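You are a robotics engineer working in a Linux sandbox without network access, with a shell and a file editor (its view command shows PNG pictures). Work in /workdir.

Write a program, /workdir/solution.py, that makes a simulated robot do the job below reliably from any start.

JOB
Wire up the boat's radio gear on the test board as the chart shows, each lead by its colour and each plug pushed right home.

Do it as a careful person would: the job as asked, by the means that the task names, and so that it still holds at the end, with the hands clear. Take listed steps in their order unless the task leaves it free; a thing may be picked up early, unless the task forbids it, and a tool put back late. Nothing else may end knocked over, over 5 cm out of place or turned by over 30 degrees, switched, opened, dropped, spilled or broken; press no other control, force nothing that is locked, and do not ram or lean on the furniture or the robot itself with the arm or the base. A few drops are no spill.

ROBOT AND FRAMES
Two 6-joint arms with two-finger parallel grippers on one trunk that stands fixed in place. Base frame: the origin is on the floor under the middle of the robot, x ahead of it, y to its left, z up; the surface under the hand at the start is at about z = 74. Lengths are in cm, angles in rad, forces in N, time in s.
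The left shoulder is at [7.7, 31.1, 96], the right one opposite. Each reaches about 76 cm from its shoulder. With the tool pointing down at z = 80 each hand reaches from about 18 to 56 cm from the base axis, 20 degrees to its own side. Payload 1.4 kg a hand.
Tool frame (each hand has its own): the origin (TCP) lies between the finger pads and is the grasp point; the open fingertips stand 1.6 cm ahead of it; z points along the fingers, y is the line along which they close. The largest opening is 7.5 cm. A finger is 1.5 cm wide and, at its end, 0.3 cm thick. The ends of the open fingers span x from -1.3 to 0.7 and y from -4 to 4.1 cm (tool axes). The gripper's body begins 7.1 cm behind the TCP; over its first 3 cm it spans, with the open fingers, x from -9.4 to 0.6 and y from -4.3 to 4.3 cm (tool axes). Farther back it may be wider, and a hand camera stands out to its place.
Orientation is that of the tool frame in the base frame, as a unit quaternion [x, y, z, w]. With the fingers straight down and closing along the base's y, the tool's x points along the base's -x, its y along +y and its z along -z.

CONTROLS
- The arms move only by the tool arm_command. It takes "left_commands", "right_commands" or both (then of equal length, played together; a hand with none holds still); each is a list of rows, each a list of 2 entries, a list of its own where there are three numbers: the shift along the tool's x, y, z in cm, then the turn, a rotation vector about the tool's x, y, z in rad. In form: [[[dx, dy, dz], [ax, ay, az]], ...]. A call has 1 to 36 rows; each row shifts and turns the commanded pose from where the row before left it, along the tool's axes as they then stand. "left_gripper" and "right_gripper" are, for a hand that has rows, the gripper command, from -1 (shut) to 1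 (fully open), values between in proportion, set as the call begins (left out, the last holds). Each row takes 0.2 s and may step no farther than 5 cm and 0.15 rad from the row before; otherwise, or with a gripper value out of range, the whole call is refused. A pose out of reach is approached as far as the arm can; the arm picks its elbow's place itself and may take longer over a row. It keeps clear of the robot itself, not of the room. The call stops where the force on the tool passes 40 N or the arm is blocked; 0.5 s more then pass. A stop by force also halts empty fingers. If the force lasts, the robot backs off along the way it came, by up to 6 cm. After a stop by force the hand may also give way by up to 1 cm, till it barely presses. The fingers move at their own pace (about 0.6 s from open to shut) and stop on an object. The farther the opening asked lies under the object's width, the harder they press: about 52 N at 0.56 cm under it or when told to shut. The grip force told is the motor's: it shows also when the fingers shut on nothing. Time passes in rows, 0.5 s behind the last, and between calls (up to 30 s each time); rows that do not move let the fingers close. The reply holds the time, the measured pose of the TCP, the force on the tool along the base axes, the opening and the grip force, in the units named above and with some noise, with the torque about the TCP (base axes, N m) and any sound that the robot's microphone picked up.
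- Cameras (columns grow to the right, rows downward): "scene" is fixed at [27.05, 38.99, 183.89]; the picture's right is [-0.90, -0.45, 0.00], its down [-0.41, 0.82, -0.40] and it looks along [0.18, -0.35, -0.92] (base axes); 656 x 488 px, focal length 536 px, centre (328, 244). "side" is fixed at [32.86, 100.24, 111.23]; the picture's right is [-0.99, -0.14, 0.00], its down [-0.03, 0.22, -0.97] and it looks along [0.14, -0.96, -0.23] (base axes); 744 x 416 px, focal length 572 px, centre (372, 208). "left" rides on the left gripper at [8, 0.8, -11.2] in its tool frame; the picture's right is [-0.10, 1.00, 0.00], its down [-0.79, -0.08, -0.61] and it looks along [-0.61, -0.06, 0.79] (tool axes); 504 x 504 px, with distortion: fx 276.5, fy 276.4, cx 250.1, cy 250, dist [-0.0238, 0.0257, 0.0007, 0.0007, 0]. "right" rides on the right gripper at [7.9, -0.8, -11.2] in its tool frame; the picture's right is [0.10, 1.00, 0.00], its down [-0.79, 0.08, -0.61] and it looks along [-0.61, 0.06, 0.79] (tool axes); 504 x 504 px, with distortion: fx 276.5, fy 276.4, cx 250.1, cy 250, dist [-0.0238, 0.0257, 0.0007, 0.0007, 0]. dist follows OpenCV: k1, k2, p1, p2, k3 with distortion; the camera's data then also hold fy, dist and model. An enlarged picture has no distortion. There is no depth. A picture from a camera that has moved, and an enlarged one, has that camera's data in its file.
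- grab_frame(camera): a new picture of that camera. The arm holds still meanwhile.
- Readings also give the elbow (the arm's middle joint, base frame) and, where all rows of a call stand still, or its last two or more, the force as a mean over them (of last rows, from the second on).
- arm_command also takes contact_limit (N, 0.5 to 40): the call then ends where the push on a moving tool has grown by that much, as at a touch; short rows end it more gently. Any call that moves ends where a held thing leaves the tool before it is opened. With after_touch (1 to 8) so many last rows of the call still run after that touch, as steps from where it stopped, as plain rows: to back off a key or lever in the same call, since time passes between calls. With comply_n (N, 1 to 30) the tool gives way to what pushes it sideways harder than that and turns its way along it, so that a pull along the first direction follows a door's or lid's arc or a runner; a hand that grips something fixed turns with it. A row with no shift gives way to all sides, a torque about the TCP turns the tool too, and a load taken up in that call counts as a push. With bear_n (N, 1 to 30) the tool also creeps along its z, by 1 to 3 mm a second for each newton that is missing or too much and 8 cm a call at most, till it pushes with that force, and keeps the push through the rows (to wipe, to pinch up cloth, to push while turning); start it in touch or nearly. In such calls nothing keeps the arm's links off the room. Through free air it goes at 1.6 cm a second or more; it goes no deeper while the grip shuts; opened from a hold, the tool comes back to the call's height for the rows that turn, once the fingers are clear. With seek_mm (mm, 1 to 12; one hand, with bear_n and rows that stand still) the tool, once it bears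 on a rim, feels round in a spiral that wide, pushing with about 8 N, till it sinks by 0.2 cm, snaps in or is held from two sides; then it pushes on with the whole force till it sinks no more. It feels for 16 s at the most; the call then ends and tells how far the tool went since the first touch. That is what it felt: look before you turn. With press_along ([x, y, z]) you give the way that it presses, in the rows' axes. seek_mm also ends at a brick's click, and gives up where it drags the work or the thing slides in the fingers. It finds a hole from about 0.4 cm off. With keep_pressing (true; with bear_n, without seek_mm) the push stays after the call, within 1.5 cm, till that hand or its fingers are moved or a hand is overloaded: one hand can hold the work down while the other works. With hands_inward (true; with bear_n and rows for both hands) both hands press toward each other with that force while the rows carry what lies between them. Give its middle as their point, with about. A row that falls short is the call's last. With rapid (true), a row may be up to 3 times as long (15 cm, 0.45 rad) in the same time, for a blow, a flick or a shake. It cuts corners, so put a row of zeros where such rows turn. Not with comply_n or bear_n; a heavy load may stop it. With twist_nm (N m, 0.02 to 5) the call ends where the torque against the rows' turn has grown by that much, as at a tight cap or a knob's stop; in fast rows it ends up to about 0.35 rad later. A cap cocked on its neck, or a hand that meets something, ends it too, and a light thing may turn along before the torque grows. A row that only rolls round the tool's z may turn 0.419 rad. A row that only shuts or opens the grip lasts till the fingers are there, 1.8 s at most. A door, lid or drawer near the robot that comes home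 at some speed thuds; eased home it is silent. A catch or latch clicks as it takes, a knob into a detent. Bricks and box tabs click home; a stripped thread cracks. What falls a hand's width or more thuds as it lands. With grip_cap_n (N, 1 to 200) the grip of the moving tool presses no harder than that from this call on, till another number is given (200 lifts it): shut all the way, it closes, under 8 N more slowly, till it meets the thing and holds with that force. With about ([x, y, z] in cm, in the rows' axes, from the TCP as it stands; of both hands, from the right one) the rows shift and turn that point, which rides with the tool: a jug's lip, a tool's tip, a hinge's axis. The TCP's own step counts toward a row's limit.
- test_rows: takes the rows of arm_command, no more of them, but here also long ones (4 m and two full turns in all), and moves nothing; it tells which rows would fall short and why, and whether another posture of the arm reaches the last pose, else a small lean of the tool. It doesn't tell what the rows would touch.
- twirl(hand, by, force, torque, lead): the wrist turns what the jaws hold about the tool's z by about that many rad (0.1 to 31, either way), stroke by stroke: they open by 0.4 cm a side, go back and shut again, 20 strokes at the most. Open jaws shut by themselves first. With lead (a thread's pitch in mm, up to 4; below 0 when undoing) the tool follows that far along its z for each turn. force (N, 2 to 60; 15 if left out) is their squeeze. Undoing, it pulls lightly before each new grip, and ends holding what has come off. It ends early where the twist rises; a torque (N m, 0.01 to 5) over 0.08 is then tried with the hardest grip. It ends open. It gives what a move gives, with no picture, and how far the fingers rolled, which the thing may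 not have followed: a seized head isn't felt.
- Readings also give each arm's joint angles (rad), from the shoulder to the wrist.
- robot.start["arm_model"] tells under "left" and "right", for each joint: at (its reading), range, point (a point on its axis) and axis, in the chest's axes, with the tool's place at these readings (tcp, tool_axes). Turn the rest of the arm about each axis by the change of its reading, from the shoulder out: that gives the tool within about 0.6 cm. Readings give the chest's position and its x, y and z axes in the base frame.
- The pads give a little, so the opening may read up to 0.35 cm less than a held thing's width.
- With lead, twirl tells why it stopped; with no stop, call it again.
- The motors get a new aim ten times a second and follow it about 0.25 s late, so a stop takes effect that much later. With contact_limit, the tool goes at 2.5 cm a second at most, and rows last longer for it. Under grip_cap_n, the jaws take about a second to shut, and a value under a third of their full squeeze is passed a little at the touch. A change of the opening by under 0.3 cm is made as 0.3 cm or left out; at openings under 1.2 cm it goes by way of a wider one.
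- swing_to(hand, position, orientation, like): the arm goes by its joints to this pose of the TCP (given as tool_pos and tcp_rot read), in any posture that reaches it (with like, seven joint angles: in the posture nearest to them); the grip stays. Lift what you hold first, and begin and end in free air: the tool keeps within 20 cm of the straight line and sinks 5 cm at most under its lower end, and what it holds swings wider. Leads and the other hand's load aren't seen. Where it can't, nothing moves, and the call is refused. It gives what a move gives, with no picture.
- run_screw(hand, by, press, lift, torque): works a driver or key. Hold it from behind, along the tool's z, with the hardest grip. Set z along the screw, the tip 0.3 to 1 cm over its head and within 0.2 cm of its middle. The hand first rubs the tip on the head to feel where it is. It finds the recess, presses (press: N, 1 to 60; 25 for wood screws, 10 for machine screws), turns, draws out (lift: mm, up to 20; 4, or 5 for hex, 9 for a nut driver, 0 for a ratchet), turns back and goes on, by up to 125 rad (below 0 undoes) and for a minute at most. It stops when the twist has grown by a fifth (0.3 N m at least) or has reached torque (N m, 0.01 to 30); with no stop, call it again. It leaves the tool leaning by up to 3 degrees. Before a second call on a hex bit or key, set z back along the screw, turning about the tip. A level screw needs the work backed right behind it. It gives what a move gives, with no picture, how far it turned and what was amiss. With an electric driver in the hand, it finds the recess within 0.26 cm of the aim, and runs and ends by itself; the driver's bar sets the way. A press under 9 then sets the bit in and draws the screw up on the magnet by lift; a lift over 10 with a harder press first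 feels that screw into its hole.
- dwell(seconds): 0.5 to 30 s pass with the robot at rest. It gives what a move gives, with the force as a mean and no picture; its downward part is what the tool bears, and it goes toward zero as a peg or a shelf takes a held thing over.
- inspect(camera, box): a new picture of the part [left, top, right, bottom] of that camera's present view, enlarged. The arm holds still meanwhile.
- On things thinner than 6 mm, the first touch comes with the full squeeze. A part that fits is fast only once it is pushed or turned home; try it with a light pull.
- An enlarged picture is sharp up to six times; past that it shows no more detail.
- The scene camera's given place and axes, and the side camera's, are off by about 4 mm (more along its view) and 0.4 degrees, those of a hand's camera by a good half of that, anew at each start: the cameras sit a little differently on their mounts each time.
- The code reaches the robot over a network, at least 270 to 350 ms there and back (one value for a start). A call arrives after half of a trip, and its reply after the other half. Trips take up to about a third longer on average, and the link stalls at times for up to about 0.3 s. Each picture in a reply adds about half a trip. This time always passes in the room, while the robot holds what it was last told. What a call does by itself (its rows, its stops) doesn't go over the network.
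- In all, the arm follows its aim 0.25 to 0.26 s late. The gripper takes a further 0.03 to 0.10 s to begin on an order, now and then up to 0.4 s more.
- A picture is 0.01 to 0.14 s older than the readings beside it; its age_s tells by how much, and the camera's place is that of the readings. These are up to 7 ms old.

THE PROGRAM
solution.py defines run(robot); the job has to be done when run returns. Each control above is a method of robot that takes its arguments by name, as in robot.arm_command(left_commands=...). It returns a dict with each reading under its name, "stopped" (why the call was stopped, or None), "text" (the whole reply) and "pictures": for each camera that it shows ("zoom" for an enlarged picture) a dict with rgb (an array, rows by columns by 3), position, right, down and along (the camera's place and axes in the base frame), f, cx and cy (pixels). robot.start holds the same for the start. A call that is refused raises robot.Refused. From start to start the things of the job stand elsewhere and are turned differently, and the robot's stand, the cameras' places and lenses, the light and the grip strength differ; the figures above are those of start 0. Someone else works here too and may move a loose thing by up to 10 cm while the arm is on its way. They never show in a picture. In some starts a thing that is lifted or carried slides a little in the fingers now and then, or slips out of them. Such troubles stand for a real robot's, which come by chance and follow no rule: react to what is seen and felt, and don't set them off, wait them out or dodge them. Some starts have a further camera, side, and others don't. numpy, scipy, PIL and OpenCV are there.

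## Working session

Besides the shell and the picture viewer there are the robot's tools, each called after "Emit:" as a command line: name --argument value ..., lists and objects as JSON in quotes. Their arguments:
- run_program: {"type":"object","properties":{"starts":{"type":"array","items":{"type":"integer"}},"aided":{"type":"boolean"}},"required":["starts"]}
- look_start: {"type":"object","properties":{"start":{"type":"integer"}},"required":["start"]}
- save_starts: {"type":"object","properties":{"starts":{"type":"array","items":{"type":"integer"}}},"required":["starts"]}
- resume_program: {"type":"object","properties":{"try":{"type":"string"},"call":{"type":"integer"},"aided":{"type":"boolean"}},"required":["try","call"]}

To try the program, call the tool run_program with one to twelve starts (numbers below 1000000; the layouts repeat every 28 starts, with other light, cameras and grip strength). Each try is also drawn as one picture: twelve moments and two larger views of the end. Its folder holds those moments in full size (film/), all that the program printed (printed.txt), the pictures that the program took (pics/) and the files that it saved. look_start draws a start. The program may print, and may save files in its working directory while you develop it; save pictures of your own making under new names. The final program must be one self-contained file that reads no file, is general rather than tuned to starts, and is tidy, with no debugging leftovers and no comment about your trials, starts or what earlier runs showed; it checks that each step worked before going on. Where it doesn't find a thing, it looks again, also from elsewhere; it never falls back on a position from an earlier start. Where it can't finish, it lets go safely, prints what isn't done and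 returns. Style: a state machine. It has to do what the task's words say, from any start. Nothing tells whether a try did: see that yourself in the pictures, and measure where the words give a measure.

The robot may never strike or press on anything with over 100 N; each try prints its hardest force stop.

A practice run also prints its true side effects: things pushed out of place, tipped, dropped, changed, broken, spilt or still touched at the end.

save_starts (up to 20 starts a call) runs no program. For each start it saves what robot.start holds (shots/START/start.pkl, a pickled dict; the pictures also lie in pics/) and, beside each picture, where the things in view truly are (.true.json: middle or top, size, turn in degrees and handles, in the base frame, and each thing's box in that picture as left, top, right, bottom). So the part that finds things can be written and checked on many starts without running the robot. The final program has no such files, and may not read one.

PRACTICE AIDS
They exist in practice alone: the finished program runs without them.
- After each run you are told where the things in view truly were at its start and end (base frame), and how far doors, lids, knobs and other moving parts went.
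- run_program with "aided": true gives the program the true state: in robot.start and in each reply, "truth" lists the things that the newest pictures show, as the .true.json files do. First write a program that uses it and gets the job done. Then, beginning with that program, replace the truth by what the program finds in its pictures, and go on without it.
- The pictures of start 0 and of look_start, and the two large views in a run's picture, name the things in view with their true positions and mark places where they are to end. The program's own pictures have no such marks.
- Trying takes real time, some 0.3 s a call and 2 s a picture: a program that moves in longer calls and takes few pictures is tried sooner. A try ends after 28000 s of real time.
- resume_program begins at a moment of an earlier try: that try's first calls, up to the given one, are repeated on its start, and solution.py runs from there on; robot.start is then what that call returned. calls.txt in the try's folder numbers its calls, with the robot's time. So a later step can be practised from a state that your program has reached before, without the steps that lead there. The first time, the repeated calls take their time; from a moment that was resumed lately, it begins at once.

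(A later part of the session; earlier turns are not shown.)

```bash
cd /workdir && cat src/d_plan.py
```

```text
# ---------------------------------------------------------------------------- planning
HOVER = 4.5           # the hand looks at a plug from this far above its grip
CARRY_HEIGHT = 9.5
DRAW_HEIGHT = 28.0    # a plug lifted this high draws the other end of its lead
DRAW_REACH = 8.5      # to this far from where its cord hangs down,
DROOP = 6.5           # which is this far behind it
GATE_GAP = 5.0        # the hand looks at the board with the pin this far from it
RUN_UP_GAP = 2.6      # the pin is lined up in runs from this far before the socket
READY_GAP = 0.7       # to this far


def lifted(pose, height):
    return frame(UP * height) @ pose


def shortfall(value, wanted):
    return np.maximum(0.0, 1 - value / wanted) ** 2


def hand_spheres(opening):
    """Centres and radii that cover the fingers, the gripper, its camera and the wrist."""
    spheres = [[x, sign * (opening / 2 + thick), z, 0] for z, front, thick in FINGER_SECTIONS
               for x in (front, (front + 0.7) / 2, 0.7) for sign in (1, -1)]
    spheres += [[x, y, -8.2, 1.1] for x in (-8.4, -4.4, -0.4) for y in (-3.4, 0, 3.4)]
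    spheres += [[8, y, -11.2, 1.8] for y in (-0.8, 0.8)]
    spheres += [[-4.4, 0, z, 4.5] for z in (-13, -18, -23)]
    return np.array(spheres)


def room_for_hand(survey, pose, opening):
    spheres = hand_spheres(opening)
    return survey.clearance(apply(pose, spheres[:, :3]), spheres[:, 3])


@dataclass
class Grip:
    """A way to take something that lies on the table, the fingers' heels beside it."""
    arm: Arm
    pitch: float
    roll: float = 0.0
    twist: float = 0.0        # of the hand against the plug; the shutting fingers take it out
    backward: bool = False    # the hand heads toward the cord, not toward the pin
    opening: float = 3.2
    cost: float = 0.0

    def heading(self, yaw):
        return wrap(yaw + np.pi * self.backward)

    def pose(self, centre, yaw):
        """The hand's pose for a plug with this centre and yaw."""
        depth = (BODY_RADIUS - 0.8 * abs(np.sin(self.roll))) / np.cos(self.roll)
        behind = 1 - 1.2 * self.pitch if self.backward else 0.7
        return (frame(centre) @ turned(UP * self.heading(yaw)) @ turned(EX * self.roll)
                @ hand_pose([-behind, 0, -depth], 0, self.pitch, tool_point=FINGER_HEEL))

    def onto(self, plug):
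        return self.pose(plug.centre, plug.yaw + self.twist)

    def adapted(self, plug):
        """This grip, or the nearest twist of it with which the hand gets to the plug."""
        most = rad(55 if plug.remainder else 37)
        for change in sorted(rad(np.arange(-32, 33, 4)), key=abs):
            grip = replace(self, twist=self.twist + change)
            if abs(grip.twist) < most and self.arm.margin(grip.onto(plug)) > 0.02:
                return grip
        raise Setback('the hand cannot turn to the plug')


@dataclass
class Task:
    """To take a plug or a piece of its cord, and put it into a socket or down on a spot."""
    piece: Plug
    grip: Grip
    cost: float
    socket: float = None
    spot: Plug = None
    summits: tuple = ()           # where it is lifted to on the way, to draw the lead in

    def resembles(self, other):
        return (self.grip.arm is other.grip.arm and self.grip.backward == other.grip.backward
                and self.piece.colour == other.piece.colour
                and (self.socket is None) == (other.socket is None)
                and np.linalg.norm(self.piece.centre - other.piece.centre) < 2.5)


def in_the_way(survey, plug, opening):
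    """How much other leads, or the table's edge, are where the fingers come down; infinite
    if they would come down round a seated plug or its cord, or pinch two cords."""
    pose = frame(plug.centre) @ turned(UP * plug.yaw)
    gap = look_up(survey.overhead, apply(pose, np.outer([-2, -1, 0, 1], EX))).min() - opening / 2
    across = apply(pose, [[x, y, 0] for x in np.arange(-1.2, 0.7, 0.2)
                          for y in np.arange(-opening / 2 - 0.4, opening / 2 + 0.5, 0.2)])
    others = look_up(survey.clutter[plug.colour], across)
    if gap < 1.1 or (plug.remainder and others.min() < 0.6):
        return np.inf
    return (12 * np.mean(others < 0) + 2 * np.mean(look_up(survey.room, across) < 0)
            + 8 * shortfall(gap, 2.6))


def grips_for(survey, plug, arm, backward, pitches, rolls):
    """The ways in which this arm can take this plug, the best first."""
    grips = []
    crowding = {opening: in_the_way(survey, plug, opening) for opening in (3.2, 2.4)}
    for pitch, roll, twist in product(pitches, rolls, (0, 12, -12, 24, -24)):
        for opening in (3.2, 2.4)[:1 + (abs(twist) < 20)]:
            grip = Grip(arm, rad(pitch), rad(roll), rad(twist), backward, opening)
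            pose = grip.onto(plug)
            margin = arm.margin(pose, lifted(pose, CARRY_HEIGHT))
            if margin < 0.07:
                break
            room = room_for_hand(survey, pose, opening)
            if room > 0 and np.isfinite(crowding[opening]):
                grip.cost = (abs(pitch - pitches[0]) / 25 + (roll / 12) ** 2 + (twist / 20) ** 2
                             + (3.2 - opening) + 3 * shortfall(margin, 0.3)
                             + 4 * shortfall(room, 1.5) + crowding[opening])
                grips.append(grip)
    return sorted(grips, key=lambda grip: grip.cost)


def socket_point(socket):
    return np.array([0, socket, SOCKET_HEIGHT])


def holding_pose(survey, arm, socket):
    """Where the shut fingers of this arm best press the board down while the other hand
    pushes at this socket: on a module's flat top, as upright as the arm's length allows."""
    shoulder = apply(inverse(arm.rig.board), [6, 30 * SIDES[arm.side], 96])
    options = []
    for box in BOARD_BOXES[1:]:
        for y, pitch in product(np.linspace(box[1] + 2.2, box[4] - 2.2, 4), range(20, 66, 5)):
            apart = (y - socket) * SIDES[arm.side]
            spot = np.array([1.8, y, box[5]])
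            pose = hand_pose(spot, np.arctan2(*(spot - shoulder)[1::-1]), rad(pitch),
                             tool_point=FINGER_HEEL)
            if apart > 14 and arm.margin(pose, lifted(pose, 9)) > 0.12:
                room = room_for_hand(survey, lifted(pose, 1.5), 0)
                options.append((abs(apart - 19) / 8 + pitch / 20 + 5 * shortfall(room, 1.2), pose))
    return min(options, key=lambda option: option[0])[1] if options else None


def plugging_cost(survey, arm, pitch, socket):
    """How awkward it is for this arm to push a plug into this socket; infinite if it cannot."""
    seat = Grip(arm, pitch).pose(socket_point(socket) - EX * BODY_LENGTH / 2, 0)
    pushing = arm.solve(seat) + arm.push(seat, FINGER_HEEL, 24 * EX)
    margin = min(arm.margin(seat, frame([-GATE_GAP - 2, 0, 6]) @ seat), joint_margin(pushing) + 0.1)
    if margin < 0.1 or holding_pose(survey, arm.rig.other(arm), socket) is None:
        return np.inf
    return 3 * shortfall(margin, 0.3) + 2 * (arm.solve(seat)[4] - np.pi / 2) ** 2


def route(grip, start, spot, summits=()):
    """The hand's poses on the way from where it took a piece to above a spot."""
    def pose(centre, heading, pitch):
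        return grip.pose(centre, heading + np.pi * grip.backward) @ turned(EY * (grip.pitch - pitch))

    first, last = grip.heading(start.yaw + grip.twist), grip.heading(spot.yaw)
    origin = start.centre + UP * CARRY_HEIGHT - min(start.remainder, 4) * direction(start.yaw)
    goal, pitch, delay = spot.centre + UP * 6, grip.pitch, 1
    if len(summits) > 1:
        origin[1] = summits[0][1]
    poses = [pose(origin, first, pitch)] + [pose(point, 0, rad(42)) for point in summits[:-1]]
    if summits:
        origin = summits[-1]
        first, pitch, delay = (last, pitch, 1) if start.remainder else (0.0, rad(28), 3)
    return poses + [pose(origin + (goal - origin) * [share ** delay, share, share],
                         first + share * (last - first), pitch + share * (grip.pitch - pitch))
                    for share in np.linspace(0, 1, 7)]


class Lead:
    """What can be done next with one lead."""

    def __init__(self, survey, rig, colour):
        self.survey, self.rig, self.colour = survey, rig, colour
        self.free = [socket for socket in CHART[colour] if socket not in survey.seated]
        self.seated = [seated_plug(colour, socket) for socket in CHART[colour]
                       if socket in survey.seated]
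        self.plugs = [plug for plug in survey.plugs if plug.colour == colour]
        self.clutter = survey.clutter[colour]
        self.socket_costs = {(arm, pitch, socket): plugging_cost(survey, arm, rad(pitch), socket)
                             for arm, pitch, socket in product(rig.arms, (35, 42), self.free)}

    def mate(self, plug):
        """The plug at the other end of the cord, if it shows."""
        return next((other for other in self.seated + self.plugs
                     if np.linalg.norm(other.centre - plug.centre) > 2.7), None)

    def drawing(self, plug, backward=False):
        """If the other end of a plug's lead lies far back: where to lift the plug to, and where
        that brings the other end. Else None. A cord that runs past the board is first lifted
        beside it, which peels it out if the board stands on it."""
        if self.seated or plug.remainder or plug.centre[0] > -2.5:
            return None
        mate = self.mate(plug)
        cord = [mate.tail] if mate else self.survey.trace_cord(plug, CORD_LENGTH[self.colour])
        if (mate.centre if mate else cord[-1])[0] < -2.5:
            return None
        lanes = min(cord, key=lambda point: abs(point[0]))[1] + np.arange(-6, 6.1, 0.5)
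        grid = np.stack(np.meshgrid(np.arange(-14, 5), lanes), -1)
        room = look_up(np.minimum(self.survey.room, self.survey.overhead - 2), grid).min(1)
        y = lanes[np.argmin(5 * shortfall(room, 5) + np.linspace(-0.6, 0.6, len(lanes)) ** 2)]
        xs = np.arange(-24, -20.9, 0.5)
        over_table = look_up(self.survey.room, np.c_[xs, np.full(len(xs), y)]) > 0.5
        below = np.array([xs[over_table | (xs == xs[-1])][0] + DROOP, y, 0])
        summits = (below + UP * DRAW_HEIGHT + DROOP * direction(np.pi * backward),)
        if backward and (not mate or mate.centre[0] > 8):
            summits = (np.array([-3, y, DRAW_HEIGHT - 2]),) + summits
        return summits, below + EX * DRAW_REACH

    def hoisting(self, piece):
        """Where to lift a piece of a seated plug's cord to, to haul in an end that does not show."""
        if piece.remainder and self.seated and not self.plugs:
            held = CORD_LENGTH[self.colour] + 2.25 - piece.remainder
            return (self.seated[0].tail + min(0.9 * held, piece.remainder) * direction(0, rad(78)),)
        return ()

    def straying(self, places, socket):
        """How much a plug at these places would be pushed about by its cord, perhaps over the
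        table's edge, when its mate goes into this socket."""
        slack = CORD_LENGTH[self.colour] - np.linalg.norm(places - socket_point(socket), axis=-1)
        return np.clip(slack / 8, 0, 1.5) * (0.8 + 5 * shortfall(self.survey.inland(places), 11))

    def propping(self, places, axes):
        """How much plugs that lie so would be tipped by their cord riding over a raised loop."""
        return np.max([(4.5 - behind / 4) * shortfall(look_up(
            self.survey.loops[self.colour], places - behind * axes).clip(0), 1.5)
            for behind in np.arange(2, 12, 0.8)], 0)

    def plugging_tasks(self, plug):
        """The ways to take a plug as it lies and put it into a free socket."""
        mate = self.mate(plug)
        if self.drawing(plug):
            return
        for arm in self.rig.arms:
            grips = grips_for(self.survey, plug, arm, False, (35, 42), (0, 7, -7, 14, -14))
            for pitch, socket in product((35, 42), self.free):
                grip = next((grip for grip in grips if grip.pitch == rad(pitch)), None)
                if grip and np.isfinite(self.socket_costs[arm, pitch, socket]):
                    cost = (grip.cost + self.socket_costs[arm, pitch, socket]
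                            + self.propping(plug.centre, direction(plug.yaw)) / 2)
                    if mate and not self.seated:
                        cost += (self.straying(mate.centre, socket)
                                 + 3 * shortfall(look_up(self.survey.overhead, mate.centre), 12))
                    yield Task(plug, grip, cost, socket)

    def open_places(self):
        """Places where a plug would lie in the open, and how crowded each is."""
        places = map_points(BODY_RADIUS)[::7, ::7].reshape(-1, 3)
        room = look_up(self.survey.room, places)
        crowding = (8 * shortfall(room, 6) + 8 * shortfall(look_up(self.clutter, places), 3.5)
                    + 12 * shortfall(look_up(self.survey.overhead, places), 6))
        kept = (places[:, 0] < -5) & (room > 3) & (crowding < 6)
        return places[kept], crowding[kept]

    def retaking_cost(self, spot):
        """How awkward it would be to plug from this spot."""
        costs = [np.inf]
        for arm in self.rig.arms:
            pose = Grip(arm, rad(35)).onto(spot)
            margin = arm.margin(pose)
            if margin > 0.07:
                costs.append(3 * shortfall(margin, 0.45)
                             + 4 * shortfall(room_for_hand(self.survey, pose, 3.2), 2.5)
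                             + min(self.socket_costs[arm, 35, socket] for socket in self.free))
        return min(costs)

    def covering(self, starts, ends):
        """How much straight cords between these points would lie over other leads' plugs."""
        chords, costs = ends - starts, 0.0
        for plug in self.survey.plugs:
            if plug.colour != self.colour:
                shares = (chords * (plug.centre - starts)).sum(1) / (1e-9 + (chords ** 2).sum(1))
                nearest = starts + shares.clip(0, 1)[:, None] * chords
                gaps = np.linalg.norm(nearest - plug.centre, axis=1)
                costs = costs + 4 * shortfall(gaps, 4.5)
        return costs

    def drawn_to(self, mate, places):
        """Where a loose plug comes to lie when the other one is drawn to these places."""
        chords = places - mate.centre
        spans = np.linalg.norm(chords, axis=-1, keepdims=True)
        return mate.centre + unit(chords) * np.maximum(0, spans - CORD_LENGTH[self.colour] - 3)

    def spot_costs(self, piece, grip, mate, parting):
        """For plugs that lie at open places (columns) and point in all directions (rows):
        the spots for the piece, and how far each is from what is wanted: in the open, with
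        the cord neither taut nor in a heap, or, for parting, with the mate drawn along."""
        places, crowding = self.open_places()
        yaws = rad(np.arange(-180, 180, 12))[:, None]
        turns = grip.heading(yaws) - grip.heading(piece.yaw + grip.twist)
        axes = np.stack([np.cos(yaws), np.sin(yaws), 0 * yaws], -1)
        spots = places - 0.8 * piece.remainder * axes
        costs = (crowding + 0.1 * turns ** 2 + 99 * (look_up(self.survey.room, spots) < 2)
                 + 2 * shortfall(look_up(self.clutter, places + 2 * axes).clip(0), 1.5)
                 + 2 * shortfall(look_up(self.survey.room, places - 7 * axes).clip(0), 2)
                 + 1.5 * piece.remainder * shortfall(self.survey.inland(places), 14)
                 + self.propping(places, axes))
        if not mate:
            return spots, yaws, costs + np.linalg.norm(places - piece.centre, axis=1) / 5
        chords = (spots - 2.25 * axes - mate.tail)[..., :2]
        bearings = np.arctan2(chords[..., 1], chords[..., 0])
        if parting:
            drawn = self.drawn_to(mate, places)
            return spots, yaws, (costs + (wrap(yaws - bearings) / 0.5) ** 2
                                 + self.covering(drawn, places) / 2
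                                 + abs(drawn[:, 1] - max(self.free) + 3) / 1.2)
        leaving = wrap(bearings - mate.yaw - np.pi)
        before = wrap(np.arctan2(*(piece.tail - mate.tail)[1::-1]) - mate.yaw - np.pi)
        curl = before + wrap(piece.yaw + grip.twist - before - mate.yaw - np.pi)
        bends = abs(np.array([leaving, curl + turns - leaving]))
        slack = (CORD_LENGTH[self.colour] - piece.remainder - np.linalg.norm(chords, axis=-1)
                 - 4.5 * (bends - np.sin(bends.clip(0, np.pi))).sum(0))
        costs += ((slack - 4) / (9 if self.seated else 5)) ** 2 + 99 * (slack < 2)
        costs += self.covering(mate.tail, places)
        if not self.seated:
            costs += np.min([self.straying(places, socket) for socket in self.free], 0)
        costs += 8 * shortfall(np.linalg.norm((places - mate.centre)[:, :2], axis=1), 9)
        return spots, yaws, costs

    def laying_task(self, piece, grip, mate, summits=(), parting=False):
        """The best way to lay a piece, taken with this grip, so that its plug is easy to take."""
        spots, yaws, costs = self.spot_costs(piece, grip, mate, parting)
        best = None
        for index in np.argsort(costs, None)[:2500]:
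            turn, place = np.unravel_index(index, costs.shape)
            spot, cost = Plug(self.colour, spots[turn, place], yaws[turn, 0]), costs[turn, place]
            if cost > (best.cost - grip.cost if best else 25):
                break
            pose = grip.pose(spot.centre, spot.yaw)
            if grip.arm.margin(pose) > 0.08:
                plug = replace(spot, centre=spot.centre + 0.8 * piece.remainder * direction(spot.yaw))
                urgency = 0 if parting else 6 if self.seated or not summits else 2.5
                cost += (grip.cost + min(self.retaking_cost(plug), urgency)
                         + 4 * shortfall(room_for_hand(self.survey, pose, 3.2), 2))
                if (cost < (best.cost if best else np.inf)
                        and grip.arm.margin(*route(grip, piece, spot, summits)) > 0.03):
                    best = Task(piece, grip, cost, spot=spot, summits=summits)
        return best

    def laying_tasks(self, piece, mate, parting=False):
        """The ways to take a piece from either end and lay it out anew."""
        for backward, arm in product((False, True), self.rig.arms):
            drawing, summits = not parting and self.drawing(piece, backward), self.hoisting(piece)
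            if drawing:
                summits, mate = drawing[0], Plug(self.colour, drawing[1], 0)
            grips = (grips_for(self.survey, piece, arm, backward, (15,), (0,)) if piece.remainder else
                     grips_for(self.survey, piece, arm, backward, (20, 10, 35), (0, 7, -7, 14, -14, 21, -21)))
            task = grips and self.laying_task(piece, grips[0], mate, summits, parting)
            if task:
                task.cost += piece.remainder / 2
                yield task

    def cord_pieces(self):
        """Pieces of cord by which a loose plug can be moved, each with the lead's other plug."""
        length = CORD_LENGTH[self.colour]
        for plug in self.plugs:
            cord = self.survey.trace_cord(plug, 15)
            for index in range(2, len(cord) - 2, 2):
                yield self.piece_of(cord[::-1], len(cord) - 1 - index, index + 2.25), self.mate(plug)
        for plug in self.seated + (self.plugs if len(self.plugs) < len(self.free) else []):
            cord = self.survey.trace_cord(plug, length)
            for index in range(len(cord) - 1, 11, -2):
                yield self.piece_of(cord, index, length - index + 2.25), plug

    def piece_of(self, cord, index, remainder):
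        along = cord[min(index + 2, len(cord) - 1)] - cord[index - 2]
        return Plug(self.colour, np.r_[cord[index, :2], BODY_RADIUS], np.arctan2(along[1], along[0]),
                    remainder=remainder)

    def parting_task(self):
        """How to draw the lead to the right until all of it lies before its own sockets;
        None if it does."""
        if self.seated or not self.plugs:
            return None
        piece = min(self.plugs, key=lambda plug: plug.centre[1])
        mate = self.mate(piece) or Plug(
            self.colour, piece.tail - CORD_LENGTH[self.colour] * direction(piece.yaw), piece.yaw + np.pi)
        if mate.centre[1] < max(self.free) + 2.5:
            return None
        tasks = [task for task in self.laying_tasks(piece, mate, parting=True)
                 if self.drawn_to(mate, task.spot.centre)[1] < mate.centre[1] - 3]
        return min(tasks, key=lambda task: task.cost, default=None)

    def next_task(self, fair_cost, tried):
        """Plugging if it costs no more than is fair; else laying a plug out anew; else moving
        it by its cord. What has been tried before costs more."""
        stages = [
            (task for plug in self.plugs for task in self.plugging_tasks(plug)),
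            (task for plug in self.plugs for task in self.laying_tasks(plug, self.mate(plug))),
            (task for piece, mate in self.cord_pieces() for task in self.laying_tasks(piece, mate))]
        best = None
        for stage, least in zip(stages, (0, fair_cost, fair_cost + 2)):
            if best and best.cost <= least:
                break
            for task in stage:
                repeats = sum(task.resembles(other) for other in tried)
                task.cost = least + task.cost / (3 if least else 1) + 2 * repeats ** 2
                if repeats < 3 and (best is None or task.cost < best.cost):
                    best = task
        return best
```

```bash
cd /workdir && cat src/a_geometry.py src/c_arms.py
```

```text
"""Wires the radio gear on the test board: finds the board and the leads with the hand
cameras, takes each plug, and pushes it home while the other hand holds the board down."""
from dataclasses import dataclass, replace
from itertools import product

import cv2
import numpy as np
from scipy import ndimage
from scipy.optimize import least_squares
from scipy.spatial.transform import Rotation

# ---------------------------------------------------------------------------- the things
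# Board frame: origin on the table under the middle of the socket face, x into the board,
# y to the left, z up. Lengths are in cm, angles in rad, forces in N.
TABLE_HEIGHT = 74.0
BOARD_BOXES = np.array([              # least and greatest corner
    [0, -26.5, 0.3, 10.0, 26.5, 2.1],     # wooden base
    [0, 20.85, 2.1, 7.5, 25.7, 7.05],     # servo
    [0, 9.7, 2.1, 6.6, 19.4, 6.6],        # receiver
    [0, -6.6, 2.1, 7.5, 8.1, 7.0],        # controller
    [0, -18.05, 2.1, 7.0, -8.1, 6.8],     # battery
    [0, -25.75, 2.1, 7.5, -19.8, 6.5]])   # motor
BOARD_FITTINGS = np.array([
    [5.0, 21.0, 7.0, 7.5, 25.5, 8.3],     # servo horn
    [4.7, 10.5, 6.6, 6.3, 13.5, 12.5],    # aerial
    [4.0, -3.0, 7.0, 7.5, 4.5, 8.2],      # cooling fins
    [3.2, -24.2, 6.5, 10.0, -21.4, 9.4]])  # motor can
SOCKET_HEIGHT = 3.7
RING_RADIUS = 0.611
CHART = {                             # each lead's two sockets, by their y
    'blue': (12.0, 5.8),                  # receiver THROTTLE, controller SIGNAL
    'yellow': (0.8, -22.65),              # controller MOTOR, motor INPUT
    'green': (23.2, 17.0),                # servo INPUT, receiver RUDDER
    'red': (-4.2, -13.05)}                # controller BATTERY, battery OUTPUT
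PIN_LENGTH = {'yellow': 1.0, 'blue': 1.4, 'green': 1.4, 'red': 1.0}
CORD_LENGTH = {'yellow': 37.0, 'blue': 32.0, 'green': 32.0, 'red': 32.0}
BODY_LENGTH, BODY_RADIUS, RELIEF_LENGTH, CORD_RADIUS = 2.7, 0.6, 0.9, 0.19

# Colours as (log brightness, log red/green, log blue/green), relative to the table's.
LEAD_SHADES = {'yellow': (0.25, -1.1), 'blue': (-0.5, 0.8), 'green': (-0.7, -0.45),
               'red': (1.25, -0.03)}
BOARD_SHADES = np.array([             # each box's sides, each box's top, then the table
    [-0.92, 0.23, -0.37], [-1.3, 0.02, -0.02], [-1.0, 0, 0], [-1.1, 0.6, -0.05],
    [-1.14, -0.16, 0.33], [-1.27, -0.13, -0.15],
    [-0.6, 0.19, -0.29], [-0.6, 0, 0.03], [-0.27, -0.04, 0.07], [-0.66, 0.85, -0.09],
    [-0.54, -0.49, 0.59], [-0.8, -0.28, -0.25], [-0.25, 0, 0]])
SHADE_WEIGHTS = np.array([0.35, 1, 1])

# ---------------------------------------------------------------------------- the robot
SIDES = {'left': 1, 'right': -1}
JOINT_MIN = np.array([-2.583, -1.536, 0.035, -1.536, 0.035, -2.059])
JOINT_MAX = np.array([3.019, 2.059, 3.054, 1.536, 3.107, 2.059])
JOINT_STIFFNESS = np.array([8000, 8000, 8000, 1000, 1000, 1000.0])      # N cm / rad
UPPER_ARM, FOREARM, FOREARM_BEND = 26.4, 25.224, np.arctan2(6, 24.5)
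FULL_OPENING = 7.5
FINGER_HEEL = np.array([0.7, 0, 1.6])     # lowest corner of the fingers when they lean forward
FINGER_SECTIONS = [(1.6, -0.8, 0.3), (-1, -2.7, 0.95), (-3, -4.2, 1.8),      # z, front x,
                   (-5.3, -6.8, 2.6), (-7, -9.4, 2.6)]                       # thickness
STAND_CORNER = np.array([14.0, 85.5])      # x and z of the front top edge of the robot's stand
HAND_EXTREMES = np.array([[8, 0, -11.2, 2.5], [-4.4, 0, -16.6, 5], [-9.4, 4.3, -8, 0.5],
                          [-9.4, -4.3, -8, 0.5]])     # camera, wrist, body: centre and radius
SKEW_PIVOT = np.array([0, 0, -5.0])       # the readings' angular error turns about here

EX, EY, UP = np.eye(3)
rad = np.radians


# ---------------------------------------------------------------------------- geometry
def unit(v):
    return v / np.maximum(np.linalg.norm(v, axis=-1, keepdims=True), 1e-9)


def wrap(angle):
    return (angle + np.pi) % (2 * np.pi) - np.pi


def direction(yaw, rise=0.0):
    return np.array([np.cos(yaw) * np.cos(rise), np.sin(yaw) * np.cos(rise), np.sin(rise)])


def frame(origin=(0, 0, 0), axes=np.eye(3)):
    pose = np.eye(4)
    pose[:3, :3], pose[:3, 3] = axes, origin
    return pose


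def turned(rotation_vector):
    return frame(axes=cv2.Rodrigues(np.asarray(rotation_vector, float))[0])


def inverse(pose):
    return frame(-pose[:3, 3] @ pose[:3, :3], pose[:3, :3].T)


def apply(pose, points):
    return np.asarray(points, float) @ pose[:3, :3].T + pose[:3, 3]


def rotation_of(pose):
    return Rotation.from_matrix(pose[:3, :3]).as_rotvec()


def on_table(x, y, yaw):
    return frame([x, y, TABLE_HEIGHT]) @ turned(UP * yaw)


def hand_pose(point, yaw, pitch, roll=0.0, tool_point=(0, 0, 0)):
    """The fingers point down, lean forward by pitch and sideways by roll, head along yaw,
    and have tool_point at point."""
    return (frame(point) @ turned(UP * yaw) @ turned(EX * roll) @ turned(EY * (np.pi - pitch))
            @ frame(-np.asarray(tool_point, float)))


def between(start, end, share):
    """The pose part of the way along the straight line from start to end."""
    pose = start @ turned(share * rotation_of(inverse(start) @ end))
    pose[:3, 3] = (1 - share) * start[:3, 3] + share * end[:3, 3]
    return pose


def robust(errors):
    """Residuals for least squares in which outliers count little."""
    return np.sign(errors) * np.sqrt(np.log1p(errors ** 2))


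def best_fit(residuals, start, scale=1.0):
    """Least squares from a start, for unknowns that may be off by about `scale`."""
    start = np.asarray(start, float)
    step = least_squares(lambda step: residuals(start + step * scale), np.zeros(len(start))).x
    return start + step * scale


# ---------------------------------------------------------------------------- kinematics
def tool_pose(side, joints):
    sign = SIDES[side]
    out = direction(-sign * joints[0])
    across = np.cross(UP, out)

    def link(angle):
        return np.sin(angle) * out + np.cos(angle) * UP

    last = link(joints[1:4].sum())
    wrist = (np.array([6, 30 * sign, 96]) + 2 * out + UPPER_ARM * link(joints[1])
             + FOREARM * link(joints[1] + joints[2] - FOREARM_BEND) + 7.4 * last)
    z = np.sin(joints[4]) * last - sign * np.cos(joints[4]) * across
    level = np.cross(across, last)
    x = np.cos(joints[5]) * level - sign * np.sin(joints[5]) * np.cross(z, level)
    return frame(wrist + 4.4 * x + 16.63 * z, np.stack([x, np.cross(z, x), z], 1))


def joints_for(side, pose):
    """Joint angles for a tool pose; beyond the arm's length they fall outside their range."""
    sign = SIDES[side]
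    x, z = pose[:3, 0], pose[:3, 2]
    wrist = pose[:3, 3] - 4.4 * x - 16.63 * z - [6, 30 * sign, 96]
    bearing = np.arctan2(wrist[1], wrist[0])
    out = direction(bearing)
    across = np.array([-out[1], out[0], 0])
    last = unit(z - (z @ across) * across)
    ahead, high = (wrist - 7.4 * last) @ out - 2, (wrist - 7.4 * last)[2]
    cosine = (ahead ** 2 + high ** 2 - UPPER_ARM ** 2 - FOREARM ** 2) / (2 * UPPER_ARM * FOREARM)
    bend = np.arccos(np.clip(cosine, -1, 1))
    shoulder = np.arctan2(ahead, high) - np.arctan2(FOREARM * np.sin(bend),
                                                    UPPER_ARM + FOREARM * np.cos(bend))
    elbow = bend + FOREARM_BEND
    tilt = np.arctan2(last @ out, last[2]) % (2 * np.pi) - shoulder - elbow
    level = last[2] * out - (last @ out) * UP
    roll = np.arctan2(np.linalg.det([level, x, z]), level @ x)
    return np.array([-sign * bearing, shoulder, elbow, tilt,
                     np.arccos(np.clip(-sign * (z @ across), -1, 1)), -sign * roll])


def joint_margin(joints):
    """How far the joints are from their limits and the elbow from being straight."""
    return min((joints - JOINT_MIN).min(), (JOINT_MAX - joints).min(),
               (joints[2] - FOREARM_BEND - 0.2) / 2)


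def deflection(side, joints, tool_point, force):
    """How far the soft joints have to be aimed beyond their place to exert a force."""
    place = apply(tool_pose(side, joints), tool_point)
    torques = [(apply(tool_pose(side, joints + 1e-5 * axis), tool_point) - place) @ force / 1e-5
               for axis in np.eye(6)]
    return np.array(torques) / JOINT_STIFFNESS


# ---------------------------------------------------------------------------- the arms
class Setback(Exception):
    """A step did not work; the job lets go, looks again and goes on."""


class Stop(Setback):
    """The robot ended a move because it met too much force."""


class Arm:
    """One arm. Poses are in the board's frame and corrected for the error of the readings."""

    def __init__(self, rig, side):
        self.rig, self.side = rig, side
        self.skew = np.eye(4)                 # from the hand as read to the hand as it is
        self.aim = self.joints
        self.opening = FULL_OPENING
        self.white = None
        self.camera_shifts = [np.zeros(3)]    # estimates of the camera's place on its mount
        self.camera_mount = inverse(self.reading) @ self.camera_of(rig.reply['pictures'][side])
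        self.lens = rig.reply['pictures'][side]

    @staticmethod
    def camera_of(picture):
        return frame(picture['position'],
                     np.stack([picture['right'], picture['down'], picture['along']], 1))

    @property
    def joints(self):
        return np.delete(np.array(self.rig.reply[self.side + '_joint angles'], float), 2)

    @property
    def reading(self):
        return frame(self.rig.reply[self.side + '_tool_pos'],
                     Rotation.from_quat(self.rig.reply[self.side + '_tcp_rot']).as_matrix())

    @property
    def pose(self):
        return inverse(self.rig.board) @ self.reading @ self.skew

    @property
    def width(self):
        return self.rig.reply[self.side + '_grip_width']

    def solve(self, pose):
        return joints_for(self.side, self.rig.board @ pose @ inverse(self.skew))

    def margin(self, *poses):
        """The least room in these poses: of the joints, of the camera before the stand, and
        of the hand beside the wall."""
        margins = []
        for pose in poses:
            x, y, z = (self.rig.board @ pose @ inverse(self.skew) @ self.camera_mount)[:3, 3]
            beyond = np.array([x - max(0, 2.5 - abs(y) / 5), z]) - STAND_CORNER
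            sides = apply(self.rig.board @ pose, HAND_EXTREMES[:, :3])[:, 1] - HAND_EXTREMES[:, 3]
            margins += [joint_margin(self.solve(pose)), (np.linalg.norm(beyond.clip(0)) - 3.8) / 10,
                        (sides.min() - self.rig.wall + 0.5) / 10]
        return min(margins)

    def lag_at(self, pose):
        """What to add to the aim to make up for falling short of this pose."""
        return np.clip(self.solve(pose) - joints_for(self.side, self.reading), -0.1, 0.1)

    def push(self, pose, tool_point, force):
        return deflection(self.side, self.solve(pose), tool_point, self.rig.board[:3, :3] @ force)

    def swing(self, pose):
        """Goes by the joints through free air."""
        joints = np.clip(self.solve(pose), JOINT_MIN + 0.03, JOINT_MAX - 0.03)
        goal = tool_pose(self.side, joints)
        self.rig.call('swing_to', hand=self.side, position=goal[:3, 3].tolist(),
                      orientation=Rotation.from_matrix(goal[:3, :3]).as_quat().tolist(),
                      like=np.insert(joints, 2, 0).tolist())
        self.aim = joints

    def track(self, poses, step=3.0, lag=0.0):
        """Aims, row by row, along straight lines from the present aim through the poses;
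        step is the rows' length, for all lines or for each."""
        last = inverse(self.rig.board) @ tool_pose(self.side, self.aim - lag) @ self.skew
        aims = []
        for pose, length in zip(poses, np.broadcast_to(step, len(poses))):
            move = inverse(last) @ pose
            count = int(max(np.linalg.norm(move[:3, 3]), np.linalg.norm(rotation_of(move)) * 25)
                        / length) + 1
            aims += [np.clip(self.solve(between(last, pose, (row + 1) / count)) + lag,
                             JOINT_MIN + 0.01, JOINT_MAX - 0.01) for row in range(count)]
            last = pose
        return aims

    def move(self, *poses, step=3.0, lag=0.0, rest=2):
        aims = self.track(poses, step, lag)
        self.rig.play({self: aims + aims[-1:] * rest})

    def tow(self, poses, most_lag):
        """Moves in short legs, and no farther once something holds the hand back."""
        aims = self.track(poses, 2.2)
        for first in range(0, len(aims), 3):
            self.rig.play({self: aims[first:first + 3]})
            lag = np.linalg.norm((tool_pose(self.side, self.aim) - self.reading)[:3, 3])
            dev('tow', lag, self.pose[:3, 3].round(0), self.rig.reply[self.side + '_contact_force'])  # dev
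            if lag > most_lag:
                self.aim = self.joints
                raise Setback('the lead is caught')

    def set_opening(self, opening):
        self.opening = opening
        self.rig.play({self: [self.aim] * 4})

    def look(self, points=None, radius=None):
        """A picture from the hand's camera: all of it, or what lies round these points."""
        if points is None:
            picture = self.rig.call('grab_frame', camera=self.side)['pictures'][self.side]
        else:
            local = apply(inverse(self.pose @ self.camera_mount), points)
            scales = self.lens['f'] / local[:, 2:].clip(1)
            low, high = ((local[:, :2] - radius) * scales).min(0), ((local[:, :2] + radius) * scales).max(0)
            half, size = min(max(high - low) / 2, 240), np.array(self.lens['rgb'].shape[1::-1])
            middle = np.clip([self.lens['cx'], self.lens['cy']] + (low + high) / 2, half, size - half)
            box = np.r_[middle - half, middle + half].round().astype(int).tolist()
            picture = self.rig.call('inspect', camera=self.side, box=box)['pictures']['zoom']
        if self.white is None:
            self.white = table_shade(picture['rgb'])
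        mount = inverse(self.reading) @ self.camera_of(picture)
        view = View(picture, mount, self.pose, self.width, self.white)
        shift = camera_shift(view) if points is not None and self.width > 2 else None
        dev('camera shift', shift) if self.width > 2 else 0  # dev
        if shift is not None and np.linalg.norm(shift) < 0.55:
            self.camera_shifts.append(shift)
        view.mount = frame(np.median(self.camera_shifts, 0)) @ mount
        return view

    def believe(self, pose):
        """Takes the hand to be at this pose."""
        self.skew = inverse(self.reading) @ self.rig.board @ pose


class Rig:
    """The robot: its newest readings, both arms, and where the board stands before it."""

    def __init__(self, robot):
        self.robot, self.reply = robot, robot.start
        self.heard = ''
        self.board = on_table(50, -5, 0)      # a first guess, to aim the cameras by
        self.walls = []                       # each look's estimate of the right-hand wall's y
        self.wall = -np.inf
        self.arms = [Arm(self, side) for side in SIDES]

    def other(self, arm):
        return self.arms[arm is self.arms[0]]

    def call(self, control, **arguments):
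        try:
            reply = getattr(self.robot, control)(**arguments)
        except self.robot.Refused as refusal:
            raise Setback(f'{control} was refused: {refusal}') from refusal
        self.heard += str(reply.get('heard') or '')
        if 'left_tool_pos' in reply:
            self.reply = reply
        if reply.get('stopped'):
            for arm in self.arms:
                arm.aim = arm.joints
            raise Stop(f'{control} stopped: {reply["stopped"]}')
        return reply

    def play(self, tracks):
        """Plays equally long lists of joint aims, one for each moving arm."""
        rows = {arm: [] for arm in tracks}
        poses = {arm: [tool_pose(arm.side, aim) for aim in [arm.aim] + aims]
                 for arm, aims in tracks.items()}
        for index in range(len(next(iter(tracks.values())))):
            pairs = {arm: path[index:index + 2] for arm, path in poses.items()}
            moves = [inverse(start) @ end for start, end in pairs.values()]
            count = int(max(max(np.linalg.norm(move[:3, 3]) / 4.8,
                                np.linalg.norm(rotation_of(move)) / 0.145) for move in moves)) + 1
            for (arm, pair), part in product(pairs.items(), range(count)):
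                move = inverse(between(*pair, part / count)) @ between(*pair, (part + 1) / count)
                rows[arm].append([move[:3, 3].tolist(), rotation_of(move).tolist()])
        for arm, aims in tracks.items():
            arm.aim = aims[-1]
        for first in range(0, len(next(iter(rows.values()))), 36):
            arguments = {}
            for arm in tracks:
                arguments[arm.side + '_commands'] = rows[arm][first:first + 36]
                arguments[arm.side + '_gripper'] = 2 * arm.opening / FULL_OPENING - 1
            self.call('arm_command', **arguments)
```

```bash
cd /workdir && sed -n 1,330p src/b_vision.py
```

```text
# ---------------------------------------------------------------------------- pictures
def sample(image, pixels, border=cv2.BORDER_REPLICATE):
    """The image at rows of (column, row) positions."""
    pixels = pixels.astype(np.float32)
    return cv2.remap(image, pixels[..., 0], pixels[..., 1], cv2.INTER_LINEAR, borderMode=border)


def raw_shades(rgb):
    levels = np.log(cv2.GaussianBlur(rgb.astype(np.float32), (0, 0), 0.6) + 6)
    red, green, blue = np.moveaxis(levels, -1, 0)
    return np.stack([levels.mean(-1), red - green, blue - green], -1)


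def table_shade(rgb):
    """The commonest bright colour in the part of the picture that the hand leaves free."""
    shades = raw_shades(rgb)[:len(rgb) * 2 // 5:2, ::2].reshape(-1, 3)
    shades = shades[shades[:, 0] > np.percentile(shades[:, 0], 85) - 0.5]
    shade = np.median(shades, 0)
    for spread in (0.15, 0.08, 0.05):
        shade = np.median(shades[np.linalg.norm((shades - shade)[:, 1:], axis=1) < spread], 0)
    return shade


class View:
    """A hand camera's picture, without distortion and colour cast. `tool` places the hand,
    and so the camera, in the frame that the view is asked about."""

    def __init__(self, picture, mount, tool, opening, white):
        rgb, self.focal = picture['rgb'], picture['f']
        self.centre = np.array([picture['cx'], picture['cy']]) - 0.5
        if np.any(picture.get('dist')):
            lens = np.array([[self.focal, 0, self.centre[0]],
                             [0, picture.get('fy', self.focal), self.centre[1]], [0, 0, 1]])
            plain = lens.copy()
            plain[1, 1] = self.focal
            maps = cv2.initUndistortRectifyMap(lens, np.array(picture['dist']), None, plain,
                                               rgb.shape[1::-1], cv2.CV_32FC1)
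            rgb = cv2.remap(rgb, *maps, cv2.INTER_LINEAR, borderMode=cv2.BORDER_REPLICATE)
        self.rgb = cv2.GaussianBlur(rgb.astype(np.float32), (0, 0), 0.7)
        self.shades = raw_shades(rgb) - white.astype(np.float32)
        upper = self.shades[:len(rgb) * 2 // 5]
        plain = upper[np.linalg.norm(upper[..., 1:], axis=-1) < 0.1, 0]
        self.shades[..., 0] -= (np.percentile(plain, 65) if len(plain) > upper[..., 0].size / 5
                                else np.percentile(self.shades[..., 0], 90))
        self.mount, self.tool, self.opening = mount, tool, opening

    @property
    def eye(self):
        return apply(self.tool, self.mount[:3, 3])

    def project(self, points):
        camera = self.tool @ self.mount
        local = (points - camera[:3, 3]) @ camera[:3, :3]
        return self.centre + self.focal * local[..., :2] / np.maximum(local[..., 2:], 0.1)

    def rays(self, pixels):
        flat = (pixels - self.centre) / self.focal
        ahead = np.ones(flat.shape[:-1] + (1,))
        return np.concatenate([flat, ahead], -1) @ (self.tool @ self.mount)[:3, :3].T

    def scale_at(self, points):
        """Pixels per cm."""
        return self.focal / np.linalg.norm(points - self.eye, axis=-1)

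    def unhidden(self):
        """1 where the hand does not hide the room."""
        mask = np.ones(self.shades.shape[:2], np.float32)
        parts = [[[x, y, z] for x in (-9.4, 0.8) for y in (-6.5, 6.5) for z in (-6.8, -16)]]
        for sign, pair in product((1, -1), zip(FINGER_SECTIONS, FINGER_SECTIONS[1:])):
            parts.append([[x, sign * (self.opening / 2 + y), z + 0.35] for z, front, thick in pair
                          for x in (front, 0.8) for y in (-0.25, thick + 0.25)])
        for corners in parts:
            outline = np.clip(self.project(apply(self.tool, corners)), -4000, 4000)
            cv2.fillConvexPoly(mask, cv2.convexHull(outline.astype(np.int32)), 0)
        return mask

    def lead_mask(self, colour):
        """From 0 to 1, how much each pixel has a lead's colour."""
        own = np.array(LEAD_SHADES[colour], np.float32)
        along = self.shades[..., 1:] @ own / (own @ own)
        aside = abs(self.shades[..., 1:] @ np.array([-own[1], own[0]])) / (own @ own)
        return np.clip(2.2 * (along - aside) - 0.35, 0, 1)


# ---------------------------------------------------------------------------- the board
def cast(origin, rays):
    """For each ray: the row of BOARD_SHADES that it meets, and after how many ray lengths."""
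    slope = 1 / np.where(abs(rays) < 1e-9, 1e-9, rays)[..., None, :]
    low, high = (BOARD_BOXES[:, :3] - origin) * slope, (BOARD_BOXES[:, 3:] - origin) * slope
    entries = np.minimum(low, high)
    near, far = entries.max(-1), np.maximum(low, high).min(-1)
    lengths = np.where((near < far) & (near > 0), near, np.inf)
    box, length = lengths.argmin(-1), lengths.min(-1)
    top = np.take_along_axis(entries.argmax(-1), box[..., None], -1)[..., 0] == 2
    return np.where(np.isfinite(length), box + len(BOARD_BOXES) * top, -1), length


def board_edges():
    """Points along the edges of the board's boxes, and the edges' directions."""
    points, tangents = [], []
    for box, axis in product(BOARD_BOXES, range(3)):
        first, second = [other for other in range(3) if other != axis]
        run = np.arange(box[axis] + 0.4, box[axis + 3] - 0.3, 0.8 if axis == 1 else 0.45)
        for a, b in product(box[first::3], box[second::3]):
            edge = np.empty((len(run), 3))
            edge[:, axis], edge[:, first], edge[:, second] = run, a, b
            points.append(edge)
            tangents.append(np.tile(np.eye(3)[axis], (len(run), 1)))
    return np.vstack(points), np.vstack(tangents)


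EDGE_POINTS, EDGE_TANGENTS = board_edges()


def search_board(view, span, swing):
    """Shifts and turns the view over the table to where the modules' colours fit best."""
    patches = {-1: [[-2.5, y, 0] for y in range(-26, 27, 2)],
               0: [[0, y, 1.2] for y in range(-26, 27)]}
    for index, box in enumerate(BOARD_BOXES[1:], 1):
        across = np.arange(box[1] + 0.5, box[4])
        patches[index] = [[0, y, z] for y in across for z in (2.7, box[5] - 0.5)]
        patches[index + len(BOARD_BOXES)] = [[x, y, box[5]] for y in across for x in (0.5, 3.8, 6)]
    small, free = view.shades[::2, ::2], view.unhidden()[::2, ::2]
    likeness = {row: free * (np.exp(-(((small - BOARD_SHADES[row]) * SHADE_WEIGHTS) ** 2).sum(-1)
                                    / 0.06) - 0.25) for row in patches}
    shifts = np.array([[x, y, 0] for x in np.arange(-span, span + 0.1, 0.6)
                       for y in np.arange(-span, span + 0.1, 0.6)])
    best, board = -np.inf, np.eye(4)
    for yaw in np.arange(-swing, swing + 0.01, 0.035):
        scores = sum(sample(cv2.GaussianBlur(likeness[row].astype(np.float32), (0, 0), 1),
                            view.project(shifts[:, None] + apply(turned(UP * yaw), points)) / 2,
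                            cv2.BORDER_CONSTANT).sum(1) for row, points in patches.items())
        if scores.max() > best:
            best, board = scores.max(), frame(shifts[scores.argmax()]) @ turned(UP * yaw)
    view.tool = inverse(board) @ view.tool


def locate_steps(profiles, half):
    """In each row of values: where they fall most between neighbouring windows, counted
    from the row's middle, and by how much."""
    sums = np.cumsum(np.pad(profiles, ((0, 0), (1, 0))), 1)
    falls = (2 * sums[:, half:-half] - sums[:, :-2 * half] - sums[:, 2 * half:]) / half
    nearness = 1 - 0.25 * np.linspace(-1, 1, falls.shape[1]) ** 2
    at = (falls * nearness).argmax(1).clip(1, falls.shape[1] - 2)
    before, peak, after = (falls[np.arange(len(at)), at + step] for step in (-1, 0, 1))
    fraction = np.clip((before - after) / np.minimum(2 * (before - 2 * peak + after), -1e-6), -1, 1)
    return at + fraction - (falls.shape[1] - 1) / 2, peak


def match_board_edges(view, free, reach):
    """The board's visible edge points, where the picture has them, their normals there,
    and which of them were found."""
    pixels = view.project(EDGE_POINTS)
    normals = unit(view.project(EDGE_POINTS + 0.05 * EDGE_TANGENTS) - pixels)[:, ::-1] * [1, -1]
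    back, fore = (cast(view.eye, view.rays(pixels + step * normals))[0] for step in (-1.5, 1.5))
    shown = ((back != fore) & (cast(view.eye, EDGE_POINTS - view.eye)[1] > 0.99)
             & (sample(free, pixels[None], cv2.BORDER_CONSTANT)[0] > 0.99))
    points, pixels, normals = EDGE_POINTS[shown], pixels[shown], normals[shown]
    if len(points) == 0:
        return points, pixels, normals, np.zeros(0, bool)
    base = BOARD_SHADES[fore[shown]] * SHADE_WEIGHTS
    contrast = BOARD_SHADES[back[shown]] * SHADE_WEIGHTS - base
    scale = view.scale_at(points)
    window = max(0.25, 3.2 / np.median(scale))
    spacing = (reach + window) * scale / 30
    lines = pixels[:, None] + np.outer(spacing, np.arange(-30, 31))[..., None] * normals[:, None]
    shades = sample(view.shades, lines) * SHADE_WEIGHTS - base[:, None]
    profiles = (shades * contrast[:, None]).sum(-1) / (contrast ** 2).sum(-1)[:, None]
    offsets, falls = locate_steps(profiles.clip(-0.5, 1.5), round(30 * window / (reach + window)))
    return points, pixels + (offsets * spacing)[:, None] * normals, normals, falls > 0.3


def fit_board(view, expected, slack):
    """Moves the view until the board's edges fit; returns the share that do. The hand is
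    thought to be near `expected`, give or take `slack` for the board's place on the table."""
    spread = np.array([0.05 + slack / 50, 0.04, 0.04, 0.6 + slack, 0.6 + slack, 0.45])
    pivot, free = apply(expected, SKEW_PIVOT), view.unhidden()

    def place(state):
        view.tool = (frame(pivot + state[3:]) @ turned(UP * state[0]) @ turned([*state[1:3], 0])
                     @ frame(-pivot) @ expected)

    def errors():
        return ((view.project(points) - pixels) * normals).sum(1)

    def residuals(state):
        place(state)
        return np.r_[0.6 * robust(errors() / tolerance)[found], state / spread]

    turn = rotation_of(view.tool @ inverse(expected))
    state = np.r_[turn[2], turn[:2], apply(view.tool, SKEW_PIVOT) - pivot]
    for reach in (1.3, 0.9, 0.6, 0.4, 0.25):
        points, pixels, normals, found = match_board_edges(view, free, reach)
        if found.sum() < 30:
            return 0.0
        tolerance = np.maximum(0.8, reach * view.scale_at(points) / 4)
        state = best_fit(residuals, state, spread.clip(0, 1))
        place(state)
    return (found & (abs(errors()) < np.maximum(1.2, 0.1 * view.scale_at(points)))).mean()


def refit_board(view, slack):
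    """The best of fit_board from several starts round where the hand is thought to be."""
    expected, fits = view.tool, []
    changes = np.diag([1, 1.2, 0.06])
    for (x, y, yaw), z in product([np.zeros(3), *changes, *-changes], (0, -1.2, 1.2)):
        view.tool = (frame(expected[:3, 3] + [x, y, z]) @ turned(UP * yaw)
                     @ frame(-expected[:3, 3]) @ expected)
        fits.append((fit_board(view, expected, slack), view.tool))
    dev('refit', np.array([share for share, _ in fits]))  # dev
    share, view.tool = max(fits, key=lambda fit: fit[0])
    return share


# ---------------------------------------------------------------------------- the table
CELL = 0.2
MAP_ORIGIN = np.array([-34.0, -54.0])
MAP_POINTS = np.moveaxis(np.mgrid[:280, :540], 0, -1) * CELL + MAP_ORIGIN


def cells_of(points):
    cells = np.round((np.asarray(points)[..., :2] - MAP_ORIGIN) / CELL).astype(int)
    return tuple(np.moveaxis(cells.clip(0, np.array(MAP_POINTS.shape[:2]) - 1), -1, 0))


def look_up(chart, points):
    """A map of the table at the points' x and y."""
    return chart[cells_of(points)]


@dataclass
class Plug:
    """A plug, or a piece of its cord that stands in for it."""
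    colour: str
    centre: np.ndarray        # of its body
    yaw: float                # where its pin points
    score: float = 0.0
    remainder: float = 0.0    # of a piece of cord: how far ahead of it the plug is

    @property
    def tail(self):
        """Where the cord comes out."""
        return self.centre - (BODY_LENGTH / 2 + RELIEF_LENGTH) * direction(self.yaw)


def seated_plug(colour, socket):
    return Plug(colour, np.array([-BODY_LENGTH / 2, socket, SOCKET_HEIGHT]), 0.0)


def plug_template():
    """Points about a lying plug's centre with weights: for its body and cord, against
    anything of its colour beside and before them."""
    groups = [(1.0, product(np.linspace(-1.1, 1.1, 7), (-0.4, 0, 0.4))),
              (0.3, product((-1.9, -2.3, -2.7, -3.1), (0,))),
              (-0.6, product((-1, 0, 1), (-1.25, -1, 1, 1.25))),
              (-0.5, product((2.3, 2.7, 3.1), (-0.3, 0, 0.3))),
              (-0.3, product((-2.4, -2.9), (-0.8, 0.8)))]
    points, weights = [], []
    for weight, group in groups:
        group = [[x, y, 0] for x, y in group]
        points += group
        weights += [weight / len(group)] * len(group)
    return np.array(points), np.array(weights)


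TEMPLATE_POINTS, TEMPLATE_WEIGHTS = plug_template()


def find_plugs(view, colour, places):
    """The plugs of a colour that lie at any of these places, the likeliest first. Other
    cords may run across them."""
    own = view.lead_mask(colour) * view.unhidden()
    others = np.max([view.lead_mask(other) for other in CHART if other != colour], 0)
    covered = np.clip(own + 0.75 * cv2.dilate(others, np.ones((3, 3))) * view.unhidden(), 0, 1)

    def at(mask, points):
        return sample(mask, view.project(points), cv2.BORDER_CONSTANT)

    disc = np.array([0.4 * direction(yaw) for yaw in np.arange(6) * np.pi / 3] + [np.zeros(3)])
    places = places[np.concatenate([at(covered, part[None])[0] for part in
                                    np.array_split(places, len(places) // 30000 + 1)]) > 0.3]
    if len(places):
        around = places[:30000, None] + disc
        places = places[:30000][(at(covered, around).mean(1) > 0.6) & (at(own, around).mean(1) > 0.1)]
    if not len(places):
        return []
    yaws, wanted = rad(np.arange(-180, 180, 6)), TEMPLATE_WEIGHTS.clip(0)
    scores = np.zeros((len(yaws), len(places)))
    for row, yaw in zip(scores, yaws):
        points = places[:, None] + apply(turned(UP * yaw), TEMPLATE_POINTS)
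        shown = at(own, points)
        row += at(covered, points) @ wanted + shown @ (TEMPLATE_WEIGHTS - wanted)
        row *= shown @ wanted > 0.6
    plugs = []
    while scores.max() > 0.95:
        turn, place = np.unravel_index(scores.argmax(), scores.shape)
        plugs.append(Plug(colour, places[place], yaws[turn], scores.max()))
        scores[:, np.linalg.norm(places - places[place], axis=1) < 2.8] = 0
    return plugs


def find_cord(view, piece):
    """The stretch of cord nearest to where this one is expected; None if there is none."""
    mask = view.lead_mask(piece.colour) * view.unhidden()
    offsets, turns = np.arange(-2.5, 2.51, 0.05), np.arange(-0.5, 0.51, 0.05)
    centres = piece.centre + np.outer(offsets, direction(piece.yaw + np.pi / 2))
    scores = np.array([sample(mask, view.project(
        centres[:, None] - UP * (BODY_RADIUS - CORD_RADIUS)
        + np.outer(np.linspace(-1.5, 1.5, 15), direction(piece.yaw + turn))),
        cv2.BORDER_CONSTANT).mean(1) for turn in turns])
    scores = ndimage.gaussian_filter(scores, 1.5) - 0.04 * abs(offsets)
    turn, offset = np.unravel_index(scores.argmax(), scores.shape)
    if scores.max() > 0.4:
        return replace(piece, centre=centres[offset], yaw=piece.yaw + turns[turn])


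def map_points(height):
    return np.dstack([MAP_POINTS, np.full(MAP_POINTS.shape[:2], height)])


def distance_to(region):
    """Signed distance of each cell of the map from a region."""
    if not region.any():
        return np.full(region.shape, 99.0)
    outside, inside = (cv2.distanceTransform(part.astype(np.uint8), cv2.DIST_L2, 5)
                       for part in (~region, region))
    return (outside - inside) * CELL


def without_thin_parts(region, radius):
```

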